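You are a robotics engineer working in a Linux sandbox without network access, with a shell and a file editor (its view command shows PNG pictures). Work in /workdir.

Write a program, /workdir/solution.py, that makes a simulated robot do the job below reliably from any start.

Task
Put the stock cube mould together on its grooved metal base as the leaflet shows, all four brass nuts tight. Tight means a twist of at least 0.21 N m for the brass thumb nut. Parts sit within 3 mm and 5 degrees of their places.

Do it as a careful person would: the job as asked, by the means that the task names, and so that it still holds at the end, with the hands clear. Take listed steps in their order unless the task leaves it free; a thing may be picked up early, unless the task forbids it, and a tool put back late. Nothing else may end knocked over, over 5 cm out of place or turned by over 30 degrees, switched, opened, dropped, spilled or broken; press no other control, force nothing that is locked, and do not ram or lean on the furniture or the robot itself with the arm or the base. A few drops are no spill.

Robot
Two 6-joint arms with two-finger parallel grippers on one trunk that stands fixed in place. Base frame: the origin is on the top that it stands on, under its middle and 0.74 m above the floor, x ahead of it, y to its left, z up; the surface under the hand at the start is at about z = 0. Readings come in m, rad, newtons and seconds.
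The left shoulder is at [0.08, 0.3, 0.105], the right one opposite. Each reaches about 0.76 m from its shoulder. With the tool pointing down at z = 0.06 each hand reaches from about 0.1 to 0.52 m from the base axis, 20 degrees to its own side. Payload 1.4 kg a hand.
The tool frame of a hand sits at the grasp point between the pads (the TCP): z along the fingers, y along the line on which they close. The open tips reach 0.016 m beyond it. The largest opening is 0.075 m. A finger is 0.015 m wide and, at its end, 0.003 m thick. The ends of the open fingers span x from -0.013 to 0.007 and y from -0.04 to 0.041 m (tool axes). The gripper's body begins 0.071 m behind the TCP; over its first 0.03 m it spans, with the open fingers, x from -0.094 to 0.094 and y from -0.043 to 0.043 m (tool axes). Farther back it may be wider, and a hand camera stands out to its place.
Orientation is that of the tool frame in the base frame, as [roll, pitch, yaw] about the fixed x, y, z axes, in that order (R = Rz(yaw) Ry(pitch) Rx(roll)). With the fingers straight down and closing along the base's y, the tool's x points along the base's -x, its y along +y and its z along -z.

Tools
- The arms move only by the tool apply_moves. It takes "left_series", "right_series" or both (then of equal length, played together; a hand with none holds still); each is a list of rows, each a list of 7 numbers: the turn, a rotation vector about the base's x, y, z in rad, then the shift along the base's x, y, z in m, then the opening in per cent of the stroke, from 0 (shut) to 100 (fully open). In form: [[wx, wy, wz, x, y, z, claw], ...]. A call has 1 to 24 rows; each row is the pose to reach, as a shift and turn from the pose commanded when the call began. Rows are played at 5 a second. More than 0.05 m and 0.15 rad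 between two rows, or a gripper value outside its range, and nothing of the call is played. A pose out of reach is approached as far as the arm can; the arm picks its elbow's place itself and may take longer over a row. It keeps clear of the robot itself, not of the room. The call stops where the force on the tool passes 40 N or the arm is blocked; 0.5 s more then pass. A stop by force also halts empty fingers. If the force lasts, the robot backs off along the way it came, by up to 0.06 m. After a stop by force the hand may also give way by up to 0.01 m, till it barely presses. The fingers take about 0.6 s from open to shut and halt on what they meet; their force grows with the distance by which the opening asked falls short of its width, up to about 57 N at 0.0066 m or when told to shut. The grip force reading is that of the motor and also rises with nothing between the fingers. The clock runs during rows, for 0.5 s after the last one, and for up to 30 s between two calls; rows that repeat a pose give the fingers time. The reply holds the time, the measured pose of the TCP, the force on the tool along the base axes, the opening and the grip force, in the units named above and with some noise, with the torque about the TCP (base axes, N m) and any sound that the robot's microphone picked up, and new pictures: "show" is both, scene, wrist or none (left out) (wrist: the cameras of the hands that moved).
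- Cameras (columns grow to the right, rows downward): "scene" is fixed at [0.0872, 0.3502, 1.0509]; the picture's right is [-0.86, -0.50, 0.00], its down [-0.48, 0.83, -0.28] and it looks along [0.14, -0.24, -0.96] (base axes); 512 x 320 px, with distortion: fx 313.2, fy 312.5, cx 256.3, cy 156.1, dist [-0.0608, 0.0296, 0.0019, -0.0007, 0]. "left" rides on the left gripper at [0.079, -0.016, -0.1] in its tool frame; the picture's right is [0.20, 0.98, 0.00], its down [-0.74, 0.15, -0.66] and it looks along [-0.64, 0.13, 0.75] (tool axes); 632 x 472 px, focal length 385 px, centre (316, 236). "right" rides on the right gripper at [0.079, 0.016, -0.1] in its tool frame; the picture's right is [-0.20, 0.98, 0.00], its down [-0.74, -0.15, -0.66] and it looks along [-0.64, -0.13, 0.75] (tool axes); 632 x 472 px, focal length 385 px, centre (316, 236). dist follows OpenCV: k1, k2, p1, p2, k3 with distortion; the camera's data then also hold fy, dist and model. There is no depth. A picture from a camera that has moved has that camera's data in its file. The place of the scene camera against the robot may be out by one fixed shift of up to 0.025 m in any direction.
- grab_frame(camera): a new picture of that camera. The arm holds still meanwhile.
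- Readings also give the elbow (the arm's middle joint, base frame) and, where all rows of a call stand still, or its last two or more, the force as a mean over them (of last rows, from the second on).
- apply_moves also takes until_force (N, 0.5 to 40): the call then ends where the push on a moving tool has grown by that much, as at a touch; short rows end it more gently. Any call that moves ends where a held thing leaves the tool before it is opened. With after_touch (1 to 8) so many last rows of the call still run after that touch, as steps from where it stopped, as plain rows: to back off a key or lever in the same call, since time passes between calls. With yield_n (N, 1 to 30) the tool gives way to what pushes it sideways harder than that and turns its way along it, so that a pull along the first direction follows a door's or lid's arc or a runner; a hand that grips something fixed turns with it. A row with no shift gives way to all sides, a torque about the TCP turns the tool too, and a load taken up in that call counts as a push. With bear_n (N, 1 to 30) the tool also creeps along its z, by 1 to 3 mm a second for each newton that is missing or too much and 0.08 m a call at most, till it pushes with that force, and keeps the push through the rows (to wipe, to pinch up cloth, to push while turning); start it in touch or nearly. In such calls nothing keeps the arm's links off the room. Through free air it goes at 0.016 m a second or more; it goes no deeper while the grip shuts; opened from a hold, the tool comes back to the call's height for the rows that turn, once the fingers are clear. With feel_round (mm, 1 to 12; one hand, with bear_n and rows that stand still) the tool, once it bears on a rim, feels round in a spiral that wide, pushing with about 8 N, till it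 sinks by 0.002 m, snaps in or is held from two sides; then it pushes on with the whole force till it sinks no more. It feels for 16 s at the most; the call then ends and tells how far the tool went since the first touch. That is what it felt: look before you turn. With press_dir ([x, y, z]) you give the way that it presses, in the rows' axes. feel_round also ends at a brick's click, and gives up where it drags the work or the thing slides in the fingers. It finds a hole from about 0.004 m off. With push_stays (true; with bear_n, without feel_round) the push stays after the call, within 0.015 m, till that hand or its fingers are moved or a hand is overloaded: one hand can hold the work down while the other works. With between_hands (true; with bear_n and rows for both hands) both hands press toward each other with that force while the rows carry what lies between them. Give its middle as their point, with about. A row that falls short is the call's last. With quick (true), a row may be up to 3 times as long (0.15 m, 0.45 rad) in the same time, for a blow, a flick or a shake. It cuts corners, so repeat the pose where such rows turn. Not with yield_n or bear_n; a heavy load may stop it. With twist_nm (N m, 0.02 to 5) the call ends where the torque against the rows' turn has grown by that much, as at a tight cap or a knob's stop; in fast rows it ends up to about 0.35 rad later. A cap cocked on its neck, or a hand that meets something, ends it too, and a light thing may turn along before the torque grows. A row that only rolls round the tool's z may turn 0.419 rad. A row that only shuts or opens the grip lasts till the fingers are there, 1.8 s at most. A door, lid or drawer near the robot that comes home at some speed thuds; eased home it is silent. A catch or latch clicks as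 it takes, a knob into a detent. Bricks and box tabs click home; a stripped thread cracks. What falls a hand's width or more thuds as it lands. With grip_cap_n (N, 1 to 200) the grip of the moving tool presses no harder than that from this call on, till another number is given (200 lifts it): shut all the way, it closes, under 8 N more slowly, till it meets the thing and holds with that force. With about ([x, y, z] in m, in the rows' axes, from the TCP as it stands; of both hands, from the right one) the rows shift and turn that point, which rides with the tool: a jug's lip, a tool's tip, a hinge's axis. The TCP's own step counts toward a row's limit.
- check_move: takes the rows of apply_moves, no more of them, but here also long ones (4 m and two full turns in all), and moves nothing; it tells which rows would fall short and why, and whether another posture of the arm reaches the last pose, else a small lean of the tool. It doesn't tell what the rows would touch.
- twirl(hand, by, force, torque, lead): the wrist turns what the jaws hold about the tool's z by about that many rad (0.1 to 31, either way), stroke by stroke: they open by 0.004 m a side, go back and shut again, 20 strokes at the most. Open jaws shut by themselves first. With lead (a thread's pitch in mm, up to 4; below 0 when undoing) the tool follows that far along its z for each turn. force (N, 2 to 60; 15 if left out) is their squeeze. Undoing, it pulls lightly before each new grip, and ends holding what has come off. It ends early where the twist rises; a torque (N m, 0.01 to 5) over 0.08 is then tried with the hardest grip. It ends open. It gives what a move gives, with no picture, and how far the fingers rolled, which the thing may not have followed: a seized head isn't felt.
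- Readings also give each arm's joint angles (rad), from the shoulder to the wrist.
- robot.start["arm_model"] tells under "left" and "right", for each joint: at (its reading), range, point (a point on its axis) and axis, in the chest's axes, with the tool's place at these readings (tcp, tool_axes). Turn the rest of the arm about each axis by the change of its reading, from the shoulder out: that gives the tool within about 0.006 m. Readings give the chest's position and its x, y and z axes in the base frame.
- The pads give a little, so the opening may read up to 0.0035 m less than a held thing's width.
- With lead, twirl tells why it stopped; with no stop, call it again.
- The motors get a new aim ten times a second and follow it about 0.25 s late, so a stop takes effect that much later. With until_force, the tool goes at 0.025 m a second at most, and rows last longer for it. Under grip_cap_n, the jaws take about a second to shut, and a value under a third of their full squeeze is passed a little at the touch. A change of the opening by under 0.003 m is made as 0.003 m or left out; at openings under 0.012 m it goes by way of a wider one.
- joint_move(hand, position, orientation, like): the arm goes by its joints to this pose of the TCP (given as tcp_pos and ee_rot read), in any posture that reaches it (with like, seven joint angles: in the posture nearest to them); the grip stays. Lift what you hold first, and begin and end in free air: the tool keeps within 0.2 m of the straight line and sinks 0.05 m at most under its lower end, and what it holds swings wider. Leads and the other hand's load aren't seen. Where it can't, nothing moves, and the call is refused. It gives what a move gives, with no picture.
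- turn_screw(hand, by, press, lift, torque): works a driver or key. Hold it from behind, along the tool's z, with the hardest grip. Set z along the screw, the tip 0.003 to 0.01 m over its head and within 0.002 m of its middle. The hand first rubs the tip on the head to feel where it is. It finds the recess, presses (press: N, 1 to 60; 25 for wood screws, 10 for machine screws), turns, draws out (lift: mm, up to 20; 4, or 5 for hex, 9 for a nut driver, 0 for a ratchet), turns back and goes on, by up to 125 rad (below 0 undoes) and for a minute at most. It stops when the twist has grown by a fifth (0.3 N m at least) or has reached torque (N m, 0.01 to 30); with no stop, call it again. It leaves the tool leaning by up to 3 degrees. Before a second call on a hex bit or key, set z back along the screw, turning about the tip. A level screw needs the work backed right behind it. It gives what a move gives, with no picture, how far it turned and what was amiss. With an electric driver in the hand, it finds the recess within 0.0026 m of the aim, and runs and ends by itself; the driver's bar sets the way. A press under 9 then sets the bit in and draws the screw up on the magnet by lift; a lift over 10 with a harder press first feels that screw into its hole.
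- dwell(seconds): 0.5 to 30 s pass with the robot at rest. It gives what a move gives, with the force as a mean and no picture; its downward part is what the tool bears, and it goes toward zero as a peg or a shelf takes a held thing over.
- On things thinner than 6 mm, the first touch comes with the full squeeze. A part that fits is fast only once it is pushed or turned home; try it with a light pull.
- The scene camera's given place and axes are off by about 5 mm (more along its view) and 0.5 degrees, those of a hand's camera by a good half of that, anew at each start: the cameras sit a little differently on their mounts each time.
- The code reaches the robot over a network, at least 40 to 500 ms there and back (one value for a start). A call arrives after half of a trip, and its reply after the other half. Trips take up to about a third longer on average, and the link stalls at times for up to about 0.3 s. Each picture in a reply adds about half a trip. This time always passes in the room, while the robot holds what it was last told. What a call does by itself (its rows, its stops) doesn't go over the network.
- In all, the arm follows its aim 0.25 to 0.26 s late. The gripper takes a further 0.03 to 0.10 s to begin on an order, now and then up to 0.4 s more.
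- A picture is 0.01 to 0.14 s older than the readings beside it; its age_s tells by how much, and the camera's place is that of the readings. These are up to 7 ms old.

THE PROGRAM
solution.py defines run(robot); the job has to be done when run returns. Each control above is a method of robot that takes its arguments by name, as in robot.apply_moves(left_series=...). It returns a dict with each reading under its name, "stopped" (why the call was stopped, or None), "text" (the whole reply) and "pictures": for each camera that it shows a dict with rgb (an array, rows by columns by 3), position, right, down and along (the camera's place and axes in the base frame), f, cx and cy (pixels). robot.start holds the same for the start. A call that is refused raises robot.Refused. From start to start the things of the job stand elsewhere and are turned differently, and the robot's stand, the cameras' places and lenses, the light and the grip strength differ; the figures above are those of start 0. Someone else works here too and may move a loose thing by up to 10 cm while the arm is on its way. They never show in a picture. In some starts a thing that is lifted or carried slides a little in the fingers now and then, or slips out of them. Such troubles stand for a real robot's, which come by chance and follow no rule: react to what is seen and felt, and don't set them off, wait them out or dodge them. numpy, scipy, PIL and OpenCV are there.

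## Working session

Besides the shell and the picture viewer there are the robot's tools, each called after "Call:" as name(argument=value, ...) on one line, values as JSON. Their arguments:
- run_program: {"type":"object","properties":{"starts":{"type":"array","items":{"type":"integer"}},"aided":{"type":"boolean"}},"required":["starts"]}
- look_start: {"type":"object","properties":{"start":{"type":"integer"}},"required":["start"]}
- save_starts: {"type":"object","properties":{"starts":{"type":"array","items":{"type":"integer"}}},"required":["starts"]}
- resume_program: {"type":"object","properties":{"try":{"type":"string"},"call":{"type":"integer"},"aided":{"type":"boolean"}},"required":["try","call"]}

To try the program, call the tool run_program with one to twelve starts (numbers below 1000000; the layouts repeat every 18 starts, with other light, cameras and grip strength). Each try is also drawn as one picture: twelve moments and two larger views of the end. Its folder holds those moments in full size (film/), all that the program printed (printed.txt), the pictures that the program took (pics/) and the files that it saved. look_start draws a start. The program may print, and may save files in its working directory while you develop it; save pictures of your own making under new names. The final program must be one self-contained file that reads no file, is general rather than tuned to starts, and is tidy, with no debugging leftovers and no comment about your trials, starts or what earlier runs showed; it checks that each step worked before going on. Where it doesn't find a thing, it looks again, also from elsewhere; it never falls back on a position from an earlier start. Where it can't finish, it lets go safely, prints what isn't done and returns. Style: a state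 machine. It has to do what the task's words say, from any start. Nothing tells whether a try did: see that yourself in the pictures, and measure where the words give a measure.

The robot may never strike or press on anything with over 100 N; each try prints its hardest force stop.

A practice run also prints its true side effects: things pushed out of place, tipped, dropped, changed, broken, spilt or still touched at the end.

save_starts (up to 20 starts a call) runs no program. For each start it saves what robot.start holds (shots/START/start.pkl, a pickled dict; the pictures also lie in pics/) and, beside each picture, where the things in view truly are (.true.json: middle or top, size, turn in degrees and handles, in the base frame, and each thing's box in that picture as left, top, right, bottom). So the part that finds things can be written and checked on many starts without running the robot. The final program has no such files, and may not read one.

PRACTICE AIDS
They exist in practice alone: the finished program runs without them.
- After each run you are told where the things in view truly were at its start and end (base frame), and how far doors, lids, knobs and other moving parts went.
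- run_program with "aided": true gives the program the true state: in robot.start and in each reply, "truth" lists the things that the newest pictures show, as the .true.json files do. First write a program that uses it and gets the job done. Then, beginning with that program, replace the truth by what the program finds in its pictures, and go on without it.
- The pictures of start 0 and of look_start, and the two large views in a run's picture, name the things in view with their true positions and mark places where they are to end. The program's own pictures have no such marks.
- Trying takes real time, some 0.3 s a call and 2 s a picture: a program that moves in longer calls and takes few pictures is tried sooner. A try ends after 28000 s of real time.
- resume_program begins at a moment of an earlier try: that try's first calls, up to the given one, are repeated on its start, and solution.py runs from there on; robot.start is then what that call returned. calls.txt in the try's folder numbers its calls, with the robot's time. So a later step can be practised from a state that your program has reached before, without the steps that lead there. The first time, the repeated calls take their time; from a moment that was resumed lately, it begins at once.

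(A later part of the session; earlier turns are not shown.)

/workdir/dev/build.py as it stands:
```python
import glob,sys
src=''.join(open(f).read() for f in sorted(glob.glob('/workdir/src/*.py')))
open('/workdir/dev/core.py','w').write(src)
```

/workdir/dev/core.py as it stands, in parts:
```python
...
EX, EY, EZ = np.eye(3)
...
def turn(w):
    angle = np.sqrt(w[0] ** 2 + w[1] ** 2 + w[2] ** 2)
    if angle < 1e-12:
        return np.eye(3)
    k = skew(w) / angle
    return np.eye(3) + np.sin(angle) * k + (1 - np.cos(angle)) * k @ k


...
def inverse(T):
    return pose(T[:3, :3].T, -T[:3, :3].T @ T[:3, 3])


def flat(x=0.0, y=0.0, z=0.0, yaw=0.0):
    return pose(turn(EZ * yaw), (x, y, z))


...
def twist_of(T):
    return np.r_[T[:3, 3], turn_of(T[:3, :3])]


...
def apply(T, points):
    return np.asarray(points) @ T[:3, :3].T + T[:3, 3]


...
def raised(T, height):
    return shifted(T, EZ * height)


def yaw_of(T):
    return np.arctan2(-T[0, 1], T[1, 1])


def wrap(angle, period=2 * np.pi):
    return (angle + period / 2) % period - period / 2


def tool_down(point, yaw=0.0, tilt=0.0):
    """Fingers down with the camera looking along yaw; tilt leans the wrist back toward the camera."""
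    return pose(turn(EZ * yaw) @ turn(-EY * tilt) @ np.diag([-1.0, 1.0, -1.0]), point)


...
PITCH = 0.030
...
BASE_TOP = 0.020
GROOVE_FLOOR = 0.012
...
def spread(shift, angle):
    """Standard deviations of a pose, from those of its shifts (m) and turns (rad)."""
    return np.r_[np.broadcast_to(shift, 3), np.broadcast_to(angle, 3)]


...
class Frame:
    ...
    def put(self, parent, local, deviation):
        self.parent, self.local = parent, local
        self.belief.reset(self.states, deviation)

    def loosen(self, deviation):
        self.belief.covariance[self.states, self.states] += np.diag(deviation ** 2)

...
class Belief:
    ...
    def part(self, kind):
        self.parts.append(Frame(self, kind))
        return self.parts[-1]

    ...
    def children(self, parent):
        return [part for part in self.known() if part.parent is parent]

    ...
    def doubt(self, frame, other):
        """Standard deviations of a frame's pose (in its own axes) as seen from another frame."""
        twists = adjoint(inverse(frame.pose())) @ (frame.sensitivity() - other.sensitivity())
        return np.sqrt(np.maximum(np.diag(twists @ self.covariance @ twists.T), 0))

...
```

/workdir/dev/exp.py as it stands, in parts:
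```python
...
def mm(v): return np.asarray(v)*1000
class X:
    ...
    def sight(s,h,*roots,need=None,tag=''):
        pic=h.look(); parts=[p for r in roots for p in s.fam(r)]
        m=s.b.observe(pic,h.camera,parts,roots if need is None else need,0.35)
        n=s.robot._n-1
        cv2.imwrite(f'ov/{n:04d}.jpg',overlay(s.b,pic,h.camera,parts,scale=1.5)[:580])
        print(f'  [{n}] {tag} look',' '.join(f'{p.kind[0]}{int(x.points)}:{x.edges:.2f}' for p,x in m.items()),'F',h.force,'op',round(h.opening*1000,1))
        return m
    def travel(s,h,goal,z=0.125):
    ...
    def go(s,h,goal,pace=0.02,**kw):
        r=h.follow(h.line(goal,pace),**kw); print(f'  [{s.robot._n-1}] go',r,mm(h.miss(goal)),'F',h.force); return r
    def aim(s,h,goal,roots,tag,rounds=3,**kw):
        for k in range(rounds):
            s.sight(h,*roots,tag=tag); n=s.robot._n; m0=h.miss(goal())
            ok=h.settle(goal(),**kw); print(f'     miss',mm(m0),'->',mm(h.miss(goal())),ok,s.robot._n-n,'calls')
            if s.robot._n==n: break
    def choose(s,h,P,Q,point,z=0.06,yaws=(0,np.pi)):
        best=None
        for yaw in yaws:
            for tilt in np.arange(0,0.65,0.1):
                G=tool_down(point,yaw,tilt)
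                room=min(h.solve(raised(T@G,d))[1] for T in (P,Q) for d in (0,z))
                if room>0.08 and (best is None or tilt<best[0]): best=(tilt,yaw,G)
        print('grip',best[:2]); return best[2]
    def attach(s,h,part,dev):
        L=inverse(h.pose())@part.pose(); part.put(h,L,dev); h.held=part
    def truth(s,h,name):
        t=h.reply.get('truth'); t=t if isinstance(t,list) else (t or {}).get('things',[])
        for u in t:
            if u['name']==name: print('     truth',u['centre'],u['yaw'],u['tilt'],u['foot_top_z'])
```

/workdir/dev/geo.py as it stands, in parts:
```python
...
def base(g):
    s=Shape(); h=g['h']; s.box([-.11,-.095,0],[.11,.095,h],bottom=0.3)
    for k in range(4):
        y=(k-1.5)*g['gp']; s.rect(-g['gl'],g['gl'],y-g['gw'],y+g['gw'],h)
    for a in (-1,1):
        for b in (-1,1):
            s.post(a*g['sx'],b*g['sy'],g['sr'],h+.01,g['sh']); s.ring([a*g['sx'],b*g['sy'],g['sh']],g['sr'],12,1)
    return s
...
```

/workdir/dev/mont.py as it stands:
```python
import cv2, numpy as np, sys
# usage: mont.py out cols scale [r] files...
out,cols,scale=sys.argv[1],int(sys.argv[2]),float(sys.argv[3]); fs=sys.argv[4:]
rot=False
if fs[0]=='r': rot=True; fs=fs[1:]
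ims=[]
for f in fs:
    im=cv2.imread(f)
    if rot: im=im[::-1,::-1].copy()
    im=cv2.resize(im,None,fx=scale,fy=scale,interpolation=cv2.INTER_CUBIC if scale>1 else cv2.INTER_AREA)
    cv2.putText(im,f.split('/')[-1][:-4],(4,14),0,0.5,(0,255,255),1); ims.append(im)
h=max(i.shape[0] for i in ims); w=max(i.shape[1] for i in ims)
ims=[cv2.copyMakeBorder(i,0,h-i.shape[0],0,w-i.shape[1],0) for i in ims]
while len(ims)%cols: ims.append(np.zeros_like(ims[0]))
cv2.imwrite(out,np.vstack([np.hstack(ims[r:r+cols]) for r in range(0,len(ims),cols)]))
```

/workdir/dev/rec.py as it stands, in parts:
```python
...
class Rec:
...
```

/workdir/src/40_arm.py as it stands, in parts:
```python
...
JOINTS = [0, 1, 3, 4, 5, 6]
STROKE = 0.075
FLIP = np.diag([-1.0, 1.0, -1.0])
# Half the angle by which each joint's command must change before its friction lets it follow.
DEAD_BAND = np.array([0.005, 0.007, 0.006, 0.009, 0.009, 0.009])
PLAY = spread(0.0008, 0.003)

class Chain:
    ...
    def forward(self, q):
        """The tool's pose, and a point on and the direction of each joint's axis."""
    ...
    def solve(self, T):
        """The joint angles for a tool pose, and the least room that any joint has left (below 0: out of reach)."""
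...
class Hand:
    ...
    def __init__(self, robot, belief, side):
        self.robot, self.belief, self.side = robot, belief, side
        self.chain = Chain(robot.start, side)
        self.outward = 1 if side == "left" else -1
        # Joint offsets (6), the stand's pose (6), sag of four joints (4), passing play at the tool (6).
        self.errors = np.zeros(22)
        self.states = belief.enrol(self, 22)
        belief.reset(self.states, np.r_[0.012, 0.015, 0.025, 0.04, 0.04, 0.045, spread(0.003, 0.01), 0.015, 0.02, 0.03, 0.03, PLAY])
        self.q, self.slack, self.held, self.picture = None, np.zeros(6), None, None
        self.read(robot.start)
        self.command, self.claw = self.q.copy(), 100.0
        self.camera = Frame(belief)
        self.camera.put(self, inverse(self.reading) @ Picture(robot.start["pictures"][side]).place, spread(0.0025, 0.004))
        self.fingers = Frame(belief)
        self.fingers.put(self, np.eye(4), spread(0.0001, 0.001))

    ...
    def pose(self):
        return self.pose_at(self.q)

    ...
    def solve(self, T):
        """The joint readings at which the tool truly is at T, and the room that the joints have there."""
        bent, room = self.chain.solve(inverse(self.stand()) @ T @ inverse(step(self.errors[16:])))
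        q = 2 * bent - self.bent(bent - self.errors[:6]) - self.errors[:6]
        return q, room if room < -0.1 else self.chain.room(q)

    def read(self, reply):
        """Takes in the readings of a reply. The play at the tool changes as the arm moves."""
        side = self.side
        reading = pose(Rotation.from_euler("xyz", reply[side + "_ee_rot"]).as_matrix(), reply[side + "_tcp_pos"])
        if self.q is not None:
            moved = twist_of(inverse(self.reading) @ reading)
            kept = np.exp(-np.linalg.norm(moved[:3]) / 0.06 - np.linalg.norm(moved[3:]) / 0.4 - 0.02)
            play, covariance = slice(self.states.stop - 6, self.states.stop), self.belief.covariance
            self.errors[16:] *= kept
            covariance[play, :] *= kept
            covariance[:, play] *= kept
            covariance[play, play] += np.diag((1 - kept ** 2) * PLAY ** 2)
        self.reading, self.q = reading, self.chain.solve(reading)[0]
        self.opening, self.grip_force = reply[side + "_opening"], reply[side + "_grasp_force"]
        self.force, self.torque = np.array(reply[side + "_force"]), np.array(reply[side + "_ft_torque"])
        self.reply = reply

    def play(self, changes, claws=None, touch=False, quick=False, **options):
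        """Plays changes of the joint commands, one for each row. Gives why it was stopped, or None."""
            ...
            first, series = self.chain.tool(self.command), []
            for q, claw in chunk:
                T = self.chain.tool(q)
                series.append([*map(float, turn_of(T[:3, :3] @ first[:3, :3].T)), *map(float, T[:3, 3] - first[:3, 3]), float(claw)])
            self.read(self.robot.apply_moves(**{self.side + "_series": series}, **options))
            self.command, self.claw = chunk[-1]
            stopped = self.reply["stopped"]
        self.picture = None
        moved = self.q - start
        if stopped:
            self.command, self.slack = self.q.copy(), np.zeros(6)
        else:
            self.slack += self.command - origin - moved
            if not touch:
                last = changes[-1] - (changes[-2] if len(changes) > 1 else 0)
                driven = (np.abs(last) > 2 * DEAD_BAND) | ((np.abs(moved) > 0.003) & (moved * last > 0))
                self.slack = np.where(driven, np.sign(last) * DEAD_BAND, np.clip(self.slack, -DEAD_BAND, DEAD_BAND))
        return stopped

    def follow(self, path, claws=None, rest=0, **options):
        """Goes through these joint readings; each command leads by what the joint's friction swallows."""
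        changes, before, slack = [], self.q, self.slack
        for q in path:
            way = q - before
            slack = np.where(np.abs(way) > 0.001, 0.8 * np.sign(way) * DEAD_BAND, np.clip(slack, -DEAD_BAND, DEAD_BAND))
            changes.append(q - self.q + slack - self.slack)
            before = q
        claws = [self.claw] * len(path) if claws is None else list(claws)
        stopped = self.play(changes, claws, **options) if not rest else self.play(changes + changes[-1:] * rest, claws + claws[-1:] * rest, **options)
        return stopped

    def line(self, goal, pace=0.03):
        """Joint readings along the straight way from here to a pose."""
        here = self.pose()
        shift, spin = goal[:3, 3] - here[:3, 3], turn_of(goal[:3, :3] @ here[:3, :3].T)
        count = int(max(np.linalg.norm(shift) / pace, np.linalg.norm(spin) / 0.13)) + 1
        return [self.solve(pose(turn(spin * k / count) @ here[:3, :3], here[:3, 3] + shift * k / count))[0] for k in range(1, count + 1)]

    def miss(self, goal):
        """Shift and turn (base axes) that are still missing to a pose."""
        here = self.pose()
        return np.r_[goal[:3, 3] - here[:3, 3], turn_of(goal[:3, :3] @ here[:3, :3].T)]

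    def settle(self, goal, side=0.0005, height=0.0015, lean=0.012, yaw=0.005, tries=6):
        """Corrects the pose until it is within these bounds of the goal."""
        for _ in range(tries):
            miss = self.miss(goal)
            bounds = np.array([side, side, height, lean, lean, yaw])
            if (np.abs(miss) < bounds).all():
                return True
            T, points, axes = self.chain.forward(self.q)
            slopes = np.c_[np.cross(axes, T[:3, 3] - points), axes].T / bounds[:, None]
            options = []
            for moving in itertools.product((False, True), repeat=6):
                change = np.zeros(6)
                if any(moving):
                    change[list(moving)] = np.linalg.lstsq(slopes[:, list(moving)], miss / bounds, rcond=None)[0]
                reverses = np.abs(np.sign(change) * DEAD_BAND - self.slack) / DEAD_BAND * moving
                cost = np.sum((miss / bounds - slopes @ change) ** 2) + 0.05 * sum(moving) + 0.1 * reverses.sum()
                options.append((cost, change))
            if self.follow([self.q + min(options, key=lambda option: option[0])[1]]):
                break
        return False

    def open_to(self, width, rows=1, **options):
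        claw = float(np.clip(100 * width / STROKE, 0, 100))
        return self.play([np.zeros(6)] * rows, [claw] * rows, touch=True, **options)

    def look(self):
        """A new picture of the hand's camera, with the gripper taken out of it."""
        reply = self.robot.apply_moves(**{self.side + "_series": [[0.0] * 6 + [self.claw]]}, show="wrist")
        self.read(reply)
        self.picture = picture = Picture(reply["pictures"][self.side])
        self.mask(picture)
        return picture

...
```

View /workdir/dev/a.png

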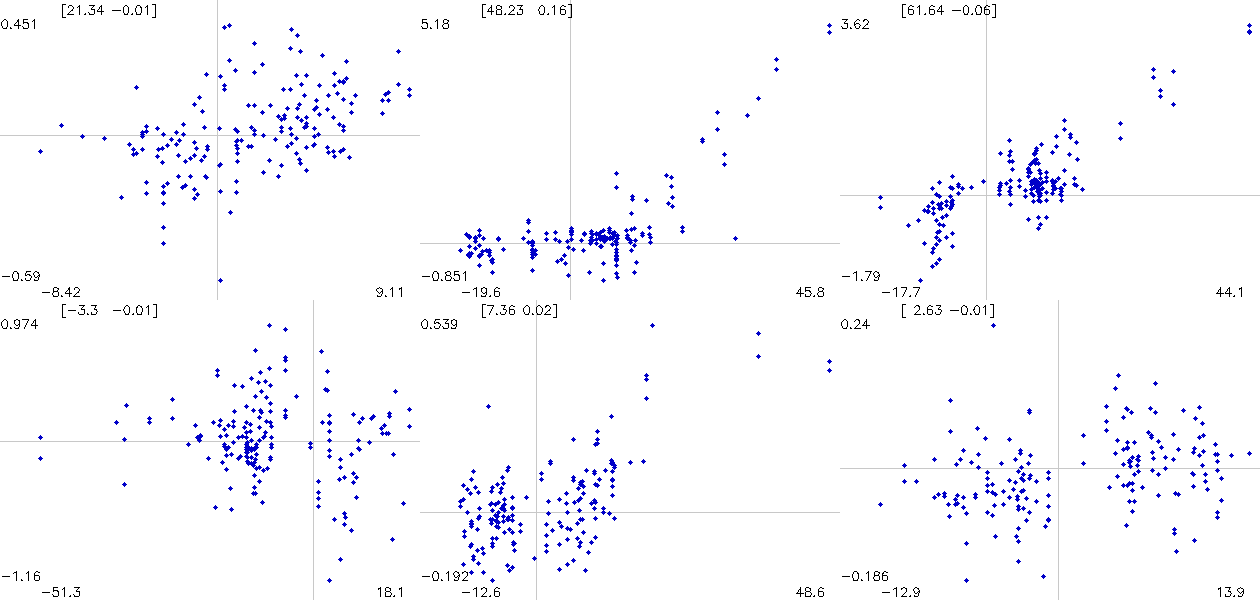

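```bash
cd /workdir && python3 - <<'E'
p='src/40_arm.py'; s=open(p).read()
s=s.replace("""# Half the angle by which each joint's command must change before its friction lets it follow.
DEAD_BAND = np.array([0.005, 0.007, 0.006, 0.009, 0.009, 0.009])
""","""# For each joint: how far its command must lead to overcome friction, its backlash (rad), its spring (N m / rad).
DEAD_BAND = np.array([0.006, 0.009, 0.0085, 0.0125, 0.0105, 0.007])
BACKLASH = np.array([0.0023, 0.0, 0.0, 0.0007, 0.002, 0.0007])
STIFFNESS = np.array([90.0, 95.0, 95.0, 10.0, 11.0, 10.0])
""")
s=s.replace("""        self.q, self.slack, self.held, self.picture = None, np.zeros(6), None, None
        self.read(robot.start)
        self.command, self.claw = self.q.copy(), 100.0
""","""        self.q, self.slack, self.dead_band = None, np.zeros(6), DEAD_BAND.copy()
        self.held, self.picture = None, None
        self.read(robot.start)
        self.command, self.claw = self.q.copy(), 100.0
""")
s=s.replace("""        if self.q is not None:
            moved = twist_of(inverse(self.reading) @ reading)
            kept = np.exp(-np.linalg.norm(moved[:3]) / 0.06 - np.linalg.norm(moved[3:]) / 0.4 - 0.02)
""","""        self.motors = (self.chain.solve(reading)[0] + np.array(reply[side + "_joint angles"])[JOINTS]) / 2
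        if self.q is None:
            self.q = self.motors
        else:
            self.q = np.clip(self.q, self.motors - BACKLASH, self.motors + BACKLASH)
            moved = twist_of(inverse(self.reading) @ reading)
            kept = np.exp(-np.linalg.norm(moved[:3]) / 0.04 - np.linalg.norm(moved[3:]) / 0.3 - 0.15)
""")
s=s.replace("        self.reading, self.q = reading, self.chain.solve(reading)[0]\n","        self.reading = reading\n")
a=s.index("        moved = self.q - start\n"); b=s.index("    def line(")
s=s[:a]+'''        if stopped:
            self.command, self.slack = self.q.copy(), np.zeros(6)
        else:
            self.note_slack(start, changes, touch)
        return stopped

    def note_slack(self, start, changes, touch):
        """Keeps track of how far each command now leads its joint, and learns the dead bands."""
        steps = np.diff([np.zeros(6), *changes], axis=0)
        last = np.zeros(6)
        for one in steps:
            last = np.where(one * last >= 0, last + one, np.where(np.abs(one) > 0.002, one, last))
        way = np.sign(last)
        driven = (np.abs(last) > 2.3 * self.dead_band) | ((self.q - start) * way > 0.003) & (np.abs(changes[-1] - last) < 0.002)
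        driven &= not touch
        self.q = np.where(driven, self.motors - way * BACKLASH, self.q)
        grown = changes[-1] - (self.q - start)
        turned = driven & (self.slack * way < -0.9 * self.dead_band) & (np.abs(changes[-1]).max() < 0.4)
        self.dead_band += 0.2 * turned * (np.clip(np.abs(grown) / 2, 0.4 * DEAD_BAND, 2.5 * DEAD_BAND) - self.dead_band)
        self.slack = self.slack + grown
        if not touch:
            self.slack = np.where(driven, way * self.dead_band, np.clip(self.slack, -1.4 * self.dead_band, 1.4 * self.dead_band))

    def follow(self, path, claws=None, pushes=None, **options):
        """Goes through these joint readings; each command leads by what the joint's friction swallows.

        With pushes (a force at the tool for each row, base axes) it also leads by what the springs give.
        """
        changes, before, slack = [], self.q, np.clip(self.slack, -self.dead_band, self.dead_band)
        for k, q in enumerate(path):
            way = q - before
            slack = np.where(np.abs(way) > 0.0015, np.sign(way) * self.dead_band, slack)
            spring = 0.0
            if pushes is not None:
                T, points, axes = self.chain.forward(q)
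                spring = np.cross(axes, T[:3, 3] - points) @ pushes[k] / STIFFNESS
            changes.append(q - self.q + slack + spring - self.slack)
            before = np.where(np.abs(way) > 0.0015, q, before)
        return self.play(changes, claws, **options)

    def trace(self, poses, **options):
        return self.follow([self.solve(T)[0] for T in poses], **options)

'''+s[b:]
s=s.replace("def settle(self, goal, side=0.0005, height=0.0015, lean=0.012, yaw=0.005, tries=6):","def settle(self, goal, side=0.001, height=0.0015, lean=0.015, yaw=0.008, tries=3):")
s=s.replace("reverses = np.abs(np.sign(change) * DEAD_BAND - self.slack) / DEAD_BAND * moving","reverses = np.abs(np.sign(change) - self.slack / self.dead_band) * moving")
s=s.replace("+ 0.05 * sum(moving) + 0.1 * reverses.sum()","+ 0.15 * sum(moving) + 0.1 * reverses.sum()")
s=s.replace("""        self.read(reply)
        self.picture = picture""","""        before = self.q
        self.read(reply)
        self.slack = self.slack - (self.q - before)
        self.picture = picture""")
open(p,'w').write(s)
E
python3 dev/build.py; cat >> dev/exp.py <<'E'
    def save(s,tag):
        import pickle
        r=s.robot; s.robot=None
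        for h in s.H.values(): h.robot=None; h.picture=None
        keep={k:h.reply for k,h in s.H.items()}
        for h in s.H.values(): h.reply=None
        pickle.dump(s,open(f'state_{tag}.pkl','wb')); s.robot=r
        for k,h in s.H.items(): h.robot=r; h.reply=keep[k]
        print('SAVED',tag,'at call',r._n-1)
    @staticmethod
    def load(robot,path):
        import pickle
        s=pickle.load(open(path,'rb')); s.robot=Rec(robot); os.makedirs('ov',exist_ok=True)
        for h in s.H.values(): h.robot=s.robot; h.read(robot.start)
        return s
    def rel(s,part,seat,tag=''):
        r=twist_of(inverse(s.base.pose()@seat)@part.pose()); print('     rel',tag,mm(r)); return r
    def pick(s,h,part,G,width,above=0.026):
        root=part.parent or part
        h.claw=width/STROKE*100
        s.travel(h,raised(part.pose()@G,0.06)); s.sight(h,root)
        s.go(h,raised(part.pose()@G,above))
        s.aim(h,lambda:raised(part.pose()@G,above),[root],'pre',side=0.002,height=0.003,lean=.03,yaw=.03,rounds=2)
        s.go(h,part.pose()@G)
        s.aim(h,lambda:part.pose()@G,[root],'at',side=0.0015,height=0.002,lean=.03,yaw=.03,rounds=2)
        h.open_to(0,2); print('  shut',h.opening,h.grip_force,h.force)
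        s.attach(h,part,spread((0.0008,0.0015,0.0008),(0.03,0.015,0.03)))
        s.go(h,raised(h.pose(),0.05)); s.sight(h,part,tag='held'); print('  held',mm(twist_of(part.local@G)),mm(s.b.doubt(part,h)))
    def release(s,h,part,seat,width):
        h.follow([h.q],touch=True); h.open_to(width,2)
        part.put(s.base,seat,spread((0.001,0.001,0.002),(0.04,0.02,0.01))); h.held=None
        s.go(h,raised(h.pose(),0.04)); s.sight(h,s.base,tag='done'); s.rel(part,seat); s.truth(h,part)
    def truth(s,h,part):
        c=apply(part.pose(),EZ*part.shape.size[2]/2)
        t=min(h.reply.get('truth') or [],key=lambda u:np.linalg.norm(np.array(u['centre'])-c),default=None)
        if t: print('     TRUTH',t['name'],t['centre'],t['yaw'],t['tilt'],t['foot_top_z'])
E
cat > solution.py <<'E'
import sys; sys.path.insert(0,'/workdir/dev')
from exp import *
def run(robot):
    x=X(robot); h=x.H['left']; base=x.base
    for k,slat in enumerate(x.T['long slat']):
        print('SLAT',k)
        seat=flat(0,(k-1.5)*PITCH,GROOVE_FLOOR)
        if abs(wrap(yaw_of(slat.pose())-yaw_of(base.pose())))>np.pi/2: seat=seat@flat(yaw=np.pi)
        G=x.choose(h,slat.pose(),base.pose()@seat,(0,0,0.036))
        x.pick(h,slat,G,0.018)
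        s=np.sign(G[0,0])   # camera end of the slat is low
        goal=lambda dz,dx=0,pitch=0,yaw=0:base.pose()@seat@flat(s*dx,0,dz,yaw)@pose(turn(EY*s*pitch),(0,0,0))@inverse(slat.local)
        x.travel(h,goal(0.05)); x.sight(h,base,slat)
        x.go(h,goal(0.016,-0.003,0.045)); x.aim(h,lambda:goal(0.016,-0.003,0.045),[base,slat],'hover',side=0.001,rounds=2)
        h.trace([goal(0.012,-0.003,0.045),goal(0.0085,-0.003,0.045)]+[goal(0.0085,-0.003,0.045,y) for y in (0.012,0.025,0,-0.012,-0.025,-0.012,0)],touch=True)
        x.sight(h,base,slat); x.rel(slat,seat,'end in')
        h.trace([goal(0.006,-0.002,0.03),goal(0.005,0,0.02),goal(0.004,0.003,0.01),goal(0.002,0.005,0),goal(0,0.005,0),goal(-0.002,0.002,0),goal(-0.002,0,0)],touch=True)
        x.sight(h,base,slat); x.rel(slat,seat,'home')
        x.release(h,slat,seat,0.018)
    x.save('long')
    for k,slat in enumerate(x.T['cross slat']):
        print('CROSS',k)
        seat=flat((k-2.5)*PITCH,0,BASE_TOP,np.pi/2)
        if abs(wrap(yaw_of(slat.pose())-yaw_of(base.pose()@seat)))>np.pi/2: seat=seat@flat(yaw=np.pi)
        G=x.choose(h,slat.pose(),base.pose()@seat,(0,0,0.034))
        x.pick(h,slat,G,0.016,0.02)
        goal=lambda dz,dx=0,dy=0,yaw=0:base.pose()@seat@flat(dx,dy,dz,yaw)@inverse(slat.local)
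        x.travel(h,goal(0.065)); x.sight(h,base,slat)
        x.go(h,goal(0.033)); x.aim(h,lambda:goal(0.033),[base,slat],'hover',side=0.0008,rounds=2)
        for z in (0.019,0.008,0.0):
            h.follow(h.line(goal(z),0.004),touch=True); x.sight(h,base,slat); x.rel(slat,seat,f'{z}')
        x.release(h,slat,seat,0.014)
    print(mm(h.dead_band))
    x.save('cross')
E
```

```text
(no output)
```

Call:
run_program(starts=[0], aided=true)

```text
start 0: the program ran to its end; ended at 334 s after 260 calls; force stops 0; side effects: none; picture: runs/007_start0/film.png
truly, at the start (base frame, m): mould base middle [0.371, 0.114, 0.039], turned -95.0 degrees; long slat middle [0.19, 0.41, 0.025], turned -126.0 degrees; long slat middle [0.214, 0.392, 0.025], turned -126.0 degrees; long slat middle [0.238, 0.375, 0.025], turned -126.0 degrees; long slat middle [0.263, 0.357, 0.025], turned -126.0 degrees; cross slat middle [0.451, 0.484, 0.021], turned 2.0 degrees; cross slat middle [0.452, 0.452, 0.021], turned 2.0 degrees; cross slat middle [0.454, 0.421, 0.021], turned 2.0 degrees; cross slat middle [0.455, 0.389, 0.021], turned 2.0 degrees; cross slat middle [0.456, 0.357, 0.021], turned 2.0 degrees; cross slat middle [0.457, 0.325, 0.021], turned 2.0 degrees; mould lid middle [0.409, -0.16, 0.018], turned -89.0 degrees; clamp bar middle [0.272, -0.346, 0.006], turned -10.0 degrees; clamp bar middle [0.157, -0.202, 0.006], turned -84.0 degrees; brass thumb nut middle [0.508, 0.071, 0.008], turned -82.0 degrees; brass thumb nut middle [0.281, -0.148, 0.008], turned -86.0 degrees
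truly, at the end (base frame, m): mould base middle [0.371, 0.114, 0.039], turned -95.0 degrees; long slat middle [0.325, 0.117, 0.03], turned -95.0 degrees; long slat middle [0.355, 0.115, 0.03], turned -95.0 degrees; long slat middle [0.385, 0.112, 0.03], turned -95.0 degrees; long slat middle [0.415, 0.11, 0.03], turned -95.0 degrees; cross slat middle [0.364, 0.039, 0.034], turned -5.0 degrees; cross slat middle [0.366, 0.068, 0.034], turned -5.0 degrees; cross slat middle [0.369, 0.099, 0.034], turned -5.0 degrees; cross slat middle [0.371, 0.129, 0.034], turned -5.0 degrees; cross slat middle [0.374, 0.159, 0.034], turned -5.0 degrees; cross slat middle [0.376, 0.189, 0.034], turned -5.0 degrees; mould lid middle [0.409, -0.16, 0.018], turned -89.0 degrees; clamp bar middle [0.272, -0.346, 0.006], turned -10.0 degrees; clamp bar middle [0.157, -0.202, 0.006], turned -84.0 degrees; brass thumb nut middle [0.508, 0.071, 0.008], turned -82.0 degrees; brass thumb nut middle [0.281, -0.148, 0.008], turned -86.0 degrees
4(0.1), 0)
  [233] travel None [ 1.   0.7  0.8  3.5 -8.  -1.1] room 0.12
  [234]  look c140:0.72 c86:0.82 F [-2.2 -0.7 -0.8] op 17.0
  [235] go None [-0.8 -0.   0.8  1.1 -0.4  1.8] F [5.1 2.8 2.3]
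  [236] pre look c117:0.63 c97:0.86 F [4.1 0.9 0.8] op 17.0
     miss [-0.9 -0.6  1.3 -0.5 -1.7  3.1] -> [-0.9 -0.6  1.3 -0.5 -1.7  3.1] True 0 calls
  [237] go None [ 0.1 -0.7 -2.7 -2.1  4.3 -0.9] F [4.2 1.8 0.4]
  [238] at look c108:0.64 c111:0.93 F [3.2 2.2 1.1] op 17.0
     miss [ 1.2  0.1 -2.  -1.   1.  -0.9] -> [ 1.2  0.1 -2.  -1.   1.  -0.9] True 0 calls
  shut 0.004 57.0 [ 1.7  1.1 -1.1]
  [240] go None [-0.8 -0.1 -2.8 -2.9 10.3 -1.6] F [-1.4 -1.9 -0.8]
  [241] held look c92:0.76 F [-2.6 -1.2 -1. ] op 4.0
  held [-1.   0.3  2.2  2.3  2.6  3.9] [ 0.5  0.3  0.7  8.3 10.3  6.2]
  [242] travel None [ 1.1  0.1  1.3 -4.3 -9.9  3.9] room 0.14
  [243]  look b173:0.87 l112:0.60 l147:0.47 l158:0.76 l143:0.77 c78:0.77 c117:0.83 c141:0.75 c134:0.80 c100:0.89 c92:0.82 F [ 2.9 -2.2  0.2] op 4.0
  [244] go None [-0.4 -0.9  0.4  1.7  2.3  0.4] F [ 0.1 -1.1  0.4]
  [245] hover look b150:0.86 l98:0.64 l121:0.38 l142:0.71 l126:0.77 c48:0.78 c85:0.82 c132:0.74 c136:0.80 c105:0.85 c92:0.83 F [ 2.2 -2.2  0.7] op 4.0
     miss [-0.5 -1.1  1.1  1.6  1.5  0. ] -> [-0.3 -0.7  1.   0.8  3.  -1.8] True 1 calls
  [247] hover look b150:0.85 l98:0.66 l123:0.36 l142:0.73 l128:0.75 c48:0.76 c85:0.83 c132:0.74 c136:0.79 c105:0.86 c92:0.83 F [ 1.8 -1.6  1.2] op 4.0
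     miss [-0.7 -1.2  1.2  1.7  1.5 -3.4] -> [ 0.3  0.   1.1  2.2  1.5 -1. ] False 3 calls
  [252]  look b135:0.87 l107:0.40 l124:0.36 l129:0.73 l118:0.77 c41:0.74 c73:0.80 c118:0.77 c135:0.76 c108:0.80 c88:0.82 F [-0.2  0.6  0.7] op 4.0
     rel 0.019 [-0.  -0.5 22.1  1.2  1.6  0.2]
  [254]  look b119:0.84 l96:0.35 l119:0.31 l125:0.68 l108:0.73 c35:0.73 c65:0.81 c103:0.81 c131:0.79 c100:0.79 c74:0.82 F [ 0.9 -0.5  2.3] op 4.0
     rel 0.008 [ 0.4 -0.4 11.1  2.   1.4 -0.1]
  [256]  look b108:0.67 l92:0.32 l114:0.32 l112:0.56 l97:0.59 c27:0.72 c59:0.83 c93:0.84 c126:0.82 c96:0.80 c68:0.82 F [0.8 0.5 0.9] op 4.0
     rel 0.0 [ 1.2 -0.3  1.2  0.3 -3.3 -1.8]
  [259] go None [-0.1  0.8  1.6 -0.1 -0.7 -0.4] F [ 0.5  0.2 -2.5]
  [260] done look b164:0.73 l115:0.41 l142:0.33 l155:0.69 l127:0.70 c49:0.76 c86:0.77 c132:0.80 c136:0.82 c91:0.90 c81:0.91 F [-0.4 -0.6 -1.2] op 14.0
     rel  [ 0.1 -0.4  0.3 -2.9 -0.1  1.3]
     TRUTH cross slat [0.364, 0.039, 0.034] -5.0 0 [0.02, 0.048]
[ 5.2 14.8  8.3 10.8  9.2  5.9]
SAVED cross at call 260
```

```bash
cd /workdir; grep -E "rel|SLAT|CROSS|SAVED" runs/007_start0/printed.txt | cut -c1-110 | head -60; python3 dev/mont.py dev/a.png 2 0.8 runs/007_start0/ov/0245.jpg runs/007_start0/ov/0256.jpg
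```

```text
SLAT 0
     rel end in [-1.5  0.9  8.8  1.5 41.4 -7.2]
     rel home [-1.1  0.3  6.5  9.1 16.8 -1.1]
     rel  [-0.5 -0.1  1.   5.1 -8.5  6.2]
SLAT 1
     rel end in [-2.   0.7  9.3  2.5 39.7 -2.8]
     rel home [-1.1  0.6  7.4 14.8 10.1 -0.5]
     rel  [ -0.6   0.    1.2   3.5 -10.8   6.3]
SLAT 2
     rel end in [-1.5  1.  11.2  5.4 39.5 -5.1]
     rel home [ 0.6 -0.   0.5 -0.7 -2.   2.7]
     rel  [ 0.2 -0.2  0.2 -2.4 -0.2  1.8]
SLAT 3
     rel end in [-2.6  0.2  6.9 -2.5 48.1 -3.8]
     rel home [-2.   0.4  5.9 10.6 14.9 -2.5]
     rel  [-0.1 -0.1  0.8  7.8  0.7  5.5]
SAVED long at call 99
CROSS 0
     rel 0.019 [ 0.1  0.9 19.1  2.2 -4.2  5.9]
     rel 0.008 [ 0.6  0.1  9.4 -0.5 -5.3  0.7]
     rel 0.0 [ 1.1 -0.2  0.4 -1.2 -5.8  2. ]
     rel  [-0.1 -0.2  0.2 -1.3 -0.6 -1.8]
CROSS 1
     rel 0.019 [-0.6 -0.5 20.1 -3.6  0.7 -5.1]
     rel 0.008 [-1.   0.3 12.5  0.1 -1.4 -3.7]
     rel 0.0 [-1.   0.4 12.4 -1.2 -5.8 -3.3]
     rel  [-0.2  0.6 -0.1 10.  -1.1 -1.6]
CROSS 2
     rel 0.019 [ 1.2 -0.4 20.7  1.7  1.2  2.1]
     rel 0.008 [ 1.6 -0.3 12.   1.6 -3.6  2.4]
     rel 0.0 [ 0.8 -0.9  0.6  1.1 -4.5  0.4]
     rel  [-0.1 -0.1  0.1  1.  -2.4  1.5]
CROSS 3
     rel 0.019 [ 0.4  0.1 21.1  1.4 -6.3  2.6]
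     rel 0.008 [ 0.8 -0.1  9.   1.8 -5.4  0.5]
     rel 0.0 [ 1.1 -0.2  1.8  0.8 -5.5  0.1]
     rel  [ 0.2 -0.1  0.4  0.4 -0.5  2.6]
CROSS 4
     rel 0.019 [ 1.3  0.3 19.9 -5.4 -4.7  1. ]
     rel 0.008 [ 1.2 -0.1  8.9 -6.3 -4.5 -0.4]
     rel 0.0 [ 1.2 -0.5  1.5 -6.9 -5.2 -0.9]
     rel  [ 0.2 -0.6  0.2  0.4  0.4  1.2]
CROSS 5
     rel 0.019 [-0.  -0.5 22.1  1.2  1.6  0.2]
     rel 0.008 [ 0.4 -0.4 11.1  2.   1.4 -0.1]
     rel 0.0 [ 1.2 -0.3  1.2  0.3 -3.3 -1.8]
     rel  [ 0.1 -0.4  0.3 -2.9 -0.1  1.3]
SAVED cross at call 260
```

View /workdir/dev/a.png

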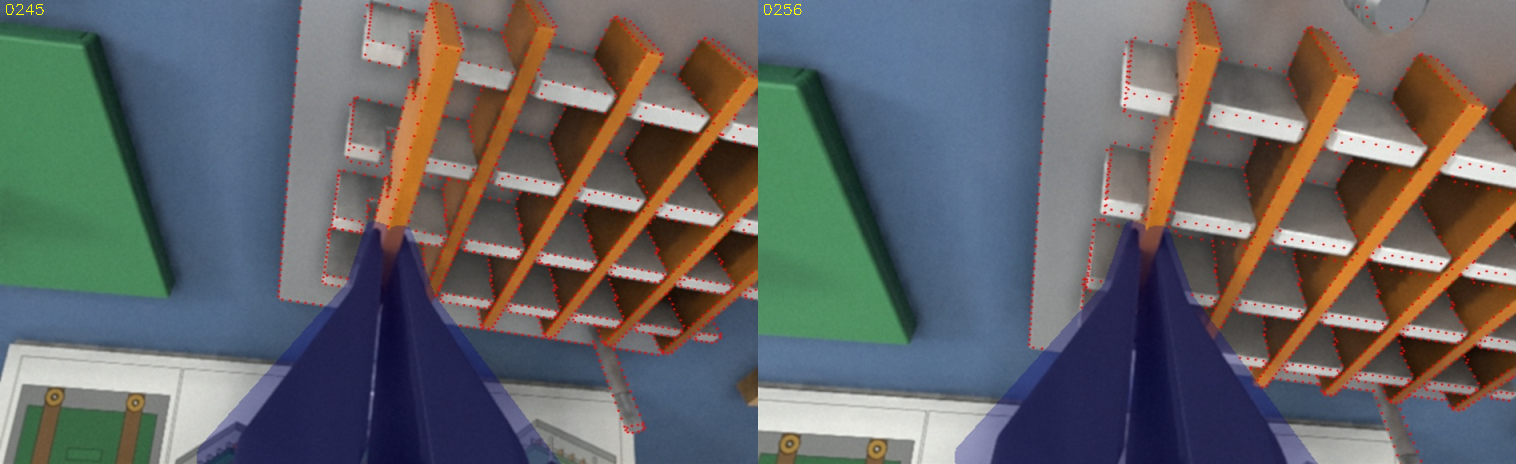

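```bash
cd /workdir && cat > solution.py <<'E'
import sys; sys.path.insert(0,'/workdir/dev')
from exp import *
def run(robot):
    x=X.load(robot,'/workdir/runs/007_start0/state_cross.pkl'); base=x.base
    L=x.H['left']; x.travel(L,tool_down((0.15,0.55,0.13),1.2,0.1))
    h=x.H['right']
    for p in x.b.children(base): p.loosen(spread(0.0007,(0.03,0.002,0.002)))
    lid=x.T['lid'][0]; seat=flat(0,0,GRID_TOP-LID_SKIRT)
    G=x.choose(h,lid.pose(),base.pose()@seat,(0,0,0.032),z=0.04)
    x.pick(h,lid,G,0.035,0.026)
    goal=lambda dz,dx=0,dy=0,yaw=0:base.pose()@seat@flat(dx,dy,dz,yaw)@inverse(lid.local)
    x.travel(h,goal(0.045),0.13); x.sight(h,base,lid)
    x.go(h,goal(0.012)); x.aim(h,lambda:goal(0.012),[base,lid],'hover',side=0.0008,rounds=2)
    for z in (0.003,-0.003):
        h.follow(h.line(goal(z),0.004),touch=True); x.sight(h,base,lid); x.rel(lid,seat,f'{z}')
    x.release(h,lid,seat,0.03)
    for k,bar in enumerate(x.T['bar']):
        print('BAR',k)
        best=None
        for f in (0,np.pi):
            seat=flat((1-2*k)*STUD_X*-1,0,BAR_FLOOR,np.pi/2+f)
            try: G=x.choose(h,bar.pose(),base.pose()@seat,(0,0,0.018),z=0.035); break
            except TypeError: pass
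        x.pick(h,bar,G,0.045,0.024)
        goal=lambda dz,dx=0,dy=0,yaw=0:base.pose()@seat@flat(dx,dy,dz,yaw)@inverse(bar.local)
        x.travel(h,goal(0.04)); x.sight(h,base,bar)
        x.go(h,goal(0.029)); x.aim(h,lambda:goal(0.029),[base,bar],'hover',side=0.0008,rounds=2)
        for z in (0.018,0.008,-0.002):
            h.follow(h.line(goal(z),0.004),touch=True); x.sight(h,base,bar); x.rel(bar,seat,f'{z}')
        x.release(h,bar,seat,0.036)
    x.save('bars')
    nut=x.T['nut'][1]
    seat=flat(STUD_X,-STUD_Y,STUD_TOP,np.pi/2); nut.local=flat(*nut.local[:2,3],0,0)
    G=tool_down((0,0,0.021),0,0)
    x.pick(h,nut,G,0.045,0.026)
    goal=lambda dz,dx=0,dy=0,yaw=0:base.pose()@seat@flat(dx,dy,dz,yaw)@inverse(nut.local)
    x.travel(h,goal(0.015),0.12); x.sight(h,base,nut)
    x.go(h,goal(0.005)); x.aim(h,lambda:goal(0.005),[base,nut],'hover',side=0.0008,rounds=2)
    for z in (-0.001,-0.005,-0.009):
        h.follow(h.line(goal(z),0.004),touch=True); x.sight(h,base,nut); x.rel(nut,seat,f'{z}'); x.truth(h,nut)
    print(h.reply['text'][-300:])
    x.save('nut')
E
```

```text
(no output)
```

Call:
resume_program(try="007_start0", call=260, aided=true)

```text
start 0: the program crashed; ended at 376 s after 31 calls; force stops 0; side effects: none; picture: runs/008_start0/film.png
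truly, at the start (base frame, m): mould base middle [0.371, 0.114, 0.039], turned -95.0 degrees; long slat middle [0.19, 0.41, 0.025], turned -126.0 degrees; long slat middle [0.214, 0.392, 0.025], turned -126.0 degrees; long slat middle [0.238, 0.375, 0.025], turned -126.0 degrees; long slat middle [0.263, 0.357, 0.025], turned -126.0 degrees; cross slat middle [0.451, 0.484, 0.021], turned 2.0 degrees; cross slat middle [0.452, 0.452, 0.021], turned 2.0 degrees; cross slat middle [0.454, 0.421, 0.021], turned 2.0 degrees; cross slat middle [0.455, 0.389, 0.021], turned 2.0 degrees; cross slat middle [0.456, 0.357, 0.021], turned 2.0 degrees; cross slat middle [0.457, 0.325, 0.021], turned 2.0 degrees; mould lid middle [0.409, -0.16, 0.018], turned -89.0 degrees; clamp bar middle [0.272, -0.346, 0.006], turned -10.0 degrees; clamp bar middle [0.157, -0.202, 0.006], turned -84.0 degrees; brass thumb nut middle [0.508, 0.071, 0.008], turned -82.0 degrees; brass thumb nut middle [0.281, -0.148, 0.008], turned -86.0 degrees
truly, at the end (base frame, m): mould base middle [0.371, 0.114, 0.039], turned -95.0 degrees; long slat middle [0.326, 0.117, 0.03], turned -95.0 degrees; long slat middle [0.356, 0.115, 0.03], turned -95.0 degrees; long slat middle [0.385, 0.112, 0.03], turned -95.0 degrees; long slat middle [0.415, 0.11, 0.03], turned -95.0 degrees; cross slat middle [0.364, 0.038, 0.034], turned -5.0 degrees; cross slat middle [0.367, 0.068, 0.034], turned -5.0 degrees; cross slat middle [0.369, 0.098, 0.034], turned -5.0 degrees; cross slat middle [0.372, 0.129, 0.034], turned -5.0 degrees; cross slat middle [0.374, 0.158, 0.034], turned -4.0 degrees; cross slat middle [0.377, 0.188, 0.034], turned -5.0 degrees; mould lid middle [0.36, 0.113, 0.062], turned -95.0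 degrees; clamp bar middle [0.272, -0.346, 0.006], turned -10.0 degrees; clamp bar middle [0.157, -0.202, 0.006], turned -84.0 degrees; brass thumb nut middle [0.508, 0.071, 0.008], turned -82.0 degrees; brass thumb nut middle [0.281, -0.148, 0.008], turned -86.0 degrees
0.1 -0.4 -8.9 -1.4  3.1] [0.6 0.3 0.3 5.  4.5 4.9]
  [13] travel None [ 1.5 -0.3 -1.8 -1.5 -1.9 -9.6] room 0.34
  [14]  look b5:0.63 l0:0.00 l0:0.00 l0:0.00 l0:0.00 c0:0.00 c0:0.00 c0:0.00 c0:0.00 c0:0.00 c0:0.00 l98:0.81 F [ 1.8  1.9 -1.9] op 15.5
  [15] go None [  0.9  -0.3 -28.4 -34.3  26.6   3.9] F [3.7 2.2 8. ]
  [16] hover look b11:0.56 l0:0.00 l0:0.00 l0:0.00 l0:0.00 c0:0.00 c0:0.00 c0:0.00 c0:0.00 c0:0.00 c0:0.00 l98:0.29 F [2.7 2.  7.2] op 15.5
     miss [  0.9  -0.3 -28.2 -34.3  26.6   4.3] -> [ -5.3 -11.1  -6.1 -36.9  27.7 -14.9] False 3 calls
  [20] hover look b40:0.49 l0:0.00 l0:0.00 l0:0.00 l0:0.00 c0:0.00 c0:0.00 c0:0.00 c0:0.00 c0:0.00 c0:0.00 l98:0.23 F [-1.2  0.6  3.5] op 15.5
     miss [ -5.3 -11.1  -6.  -36.7  27.5 -14.9] -> [ -2.5  -4.4  -4.8 -13.8  11.5 -13.6] False 3 calls
  [25]  look b44:0.58 l0:0.00 l0:0.00 l0:0.00 l0:0.00 c0:0.00 c0:0.00 c0:0.00 c0:0.00 c0:0.00 c0:0.00 l98:0.30 F [2.5 4.  7.7] op 15.5
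     rel 0.003 [-3.   2.6 13.2 19.2 26.9 11.3]
  [27]  look b75:0.45 l0:0.00 l0:0.00 l0:0.00 l0:0.00 c0:0.00 c0:0.00 c0:0.00 c0:0.00 c0:0.00 c0:0.00 l98:0.30 F [1.6 1.5 8.6] op 15.5
     rel -0.003 [ 0.9  2.5  6.5 21.7 11.9 10.1]
  [30] go None [  21.9   47.    34.7  232.7 -119.9   32.5] F [-4.  -6.3 -1.8]
  [31] done look b136:0.45 l124:0.53 l6:0.54 l6:0.58 l10:0.52 l11:0.49 c0:0.00 c0:0.00 c0:0.00 c0:0.00 c0:0.00 c0:0.00 F [-1.8 -1.4  0. ] op 29.5
     rel  [ 0.2  0.2  0.3 39.8 -9.6  6.7]
     TRUTH mould base [0.371, 0.114, 0.039] -95.0 0 [0.0, 0.078]
BAR 0
Traceback (most recent call last):
  File "solution.py", line 24, in run
    x.pick(h,bar,G,0.045,0.024)
    ~~~~~~^^^^^^^^^^^^^^^^^^^^^
  File "/workdir/dev/exp.py", line 80, in pick
    s.travel(h,raised(part.pose()@G,0.06)); s.sight(h,root)
    ~~~~~~~~^^^^^^^^^^^^^^^^^^^^^^^^^^^^^^
  File "/workdir/dev/exp.py", line 33, in travel
    path=h.line(A); qa,qb=path[-1],h.solve(B)[0]
                                   ~~~~~~~^^^
  File "/workdir/dev/core.py", line 818, in solve
    bent, room = self.chain.solve(inverse(self.stand()) @ T @ inverse(step(self.errors[16:])))
                                  ~~~~~~~~~~~~~~~~~~~~~~^~~
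ValueError: matmul: Input operand 1 does not have enough dimensions (has 0, gufunc core with signature (n?,k),(k,m?)->(n?,m?) requires 1)
```

```bash
cd /workdir && head -22 runs/008_start0/printed.txt | cut -c1-140; python3 dev/mont.py dev/a.png 2 0.8 runs/008_start0/ov/00{12,14,16,31}.jpg
```

```text
  [1] travel None [-1.9  1.6 -2.  -5.9 -0.2 -1.9] room 0.29
grip (np.float64(0.5), 3.141592653589793)
  [2] travel None [ 0.4  0.1  3.   4.5 -4.6  4.1] room 0.44
  [3]  look l112:0.76 F [0.3 0.5 1.1] op 35.0
  [4] go None [-0.9  0.7 -3.3 -5.   6.7 -0.2] F [-1.8  0.7  1.1]
  [5] pre look l123:0.76 F [0.7 0.  0.9] op 35.0
     miss [-0.5  0.3 -3.2 -4.4  8.7  0.8] -> [-0.6  0.3 -0.5 -3.1  4.3  0.1] True 1 calls
  [7] pre look l123:0.76 F [-0.1 -0.2  1.2] op 35.0
     miss [-0.4  0.2 -0.1 -2.7  5.  -0.1] -> [-0.4  0.2 -0.1 -2.7  5.  -0.1] True 0 calls
  [8] go None [-0.5  0.3 -0.4 -1.2 -1.7  1.2] F [1.4 0.3 2. ]
  [9] at look l115:0.71 F [ 0.4 -0.4  0.5] op 35.0
     miss [ 0.5  0.5 -0.1 -1.5 -2.6  0. ] -> [ 0.5  0.5 -0.1 -1.5 -2.6  0. ] True 0 calls
  shut 0.0158 57.3 [ 0.7 -0.1  3.7]
  [11] go None [  4.3   1.4   9.4   8.8 -31.5  -0.5] F [-0.9  1.  -3.3]
  [12] held look l98:0.81 F [-0.5 -0.3 -2.9] op 15.5
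  held [-0.8  0.1 -0.4 -8.9 -1.4  3.1] [0.6 0.3 0.3 5.  4.5 4.9]
  [13] travel None [ 1.5 -0.3 -1.8 -1.5 -1.9 -9.6] room 0.34
  [14]  look b5:0.63 l0:0.00 l0:0.00 l0:0.00 l0:0.00 c0:0.00 c0:0.00 c0:0.00 c0:0.00 c0:0.00 c0:0.00 l98:0.81 F [ 1.8  1.9 -1.9] op 15.5
  [15] go None [  0.9  -0.3 -28.4 -34.3  26.6   3.9] F [3.7 2.2 8. ]
  [16] hover look b11:0.56 l0:0.00 l0:0.00 l0:0.00 l0:0.00 c0:0.00 c0:0.00 c0:0.00 c0:0.00 c0:0.00 c0:0.00 l98:0.29 F [2.7 2.  7.2] op 15.5
     miss [  0.9  -0.3 -28.2 -34.3  26.6   4.3] -> [ -5.3 -11.1  -6.1 -36.9  27.7 -14.9] False 3 calls
  [20] hover look b40:0.49 l0:0.00 l0:0.00 l0:0.00 l0:0.00 c0:0.00 c0:0.00 c0:0.00 c0:0.00 c0:0.00 c0:0.00 l98:0.23 F [-1.2  0.6  3.5] op 15
```

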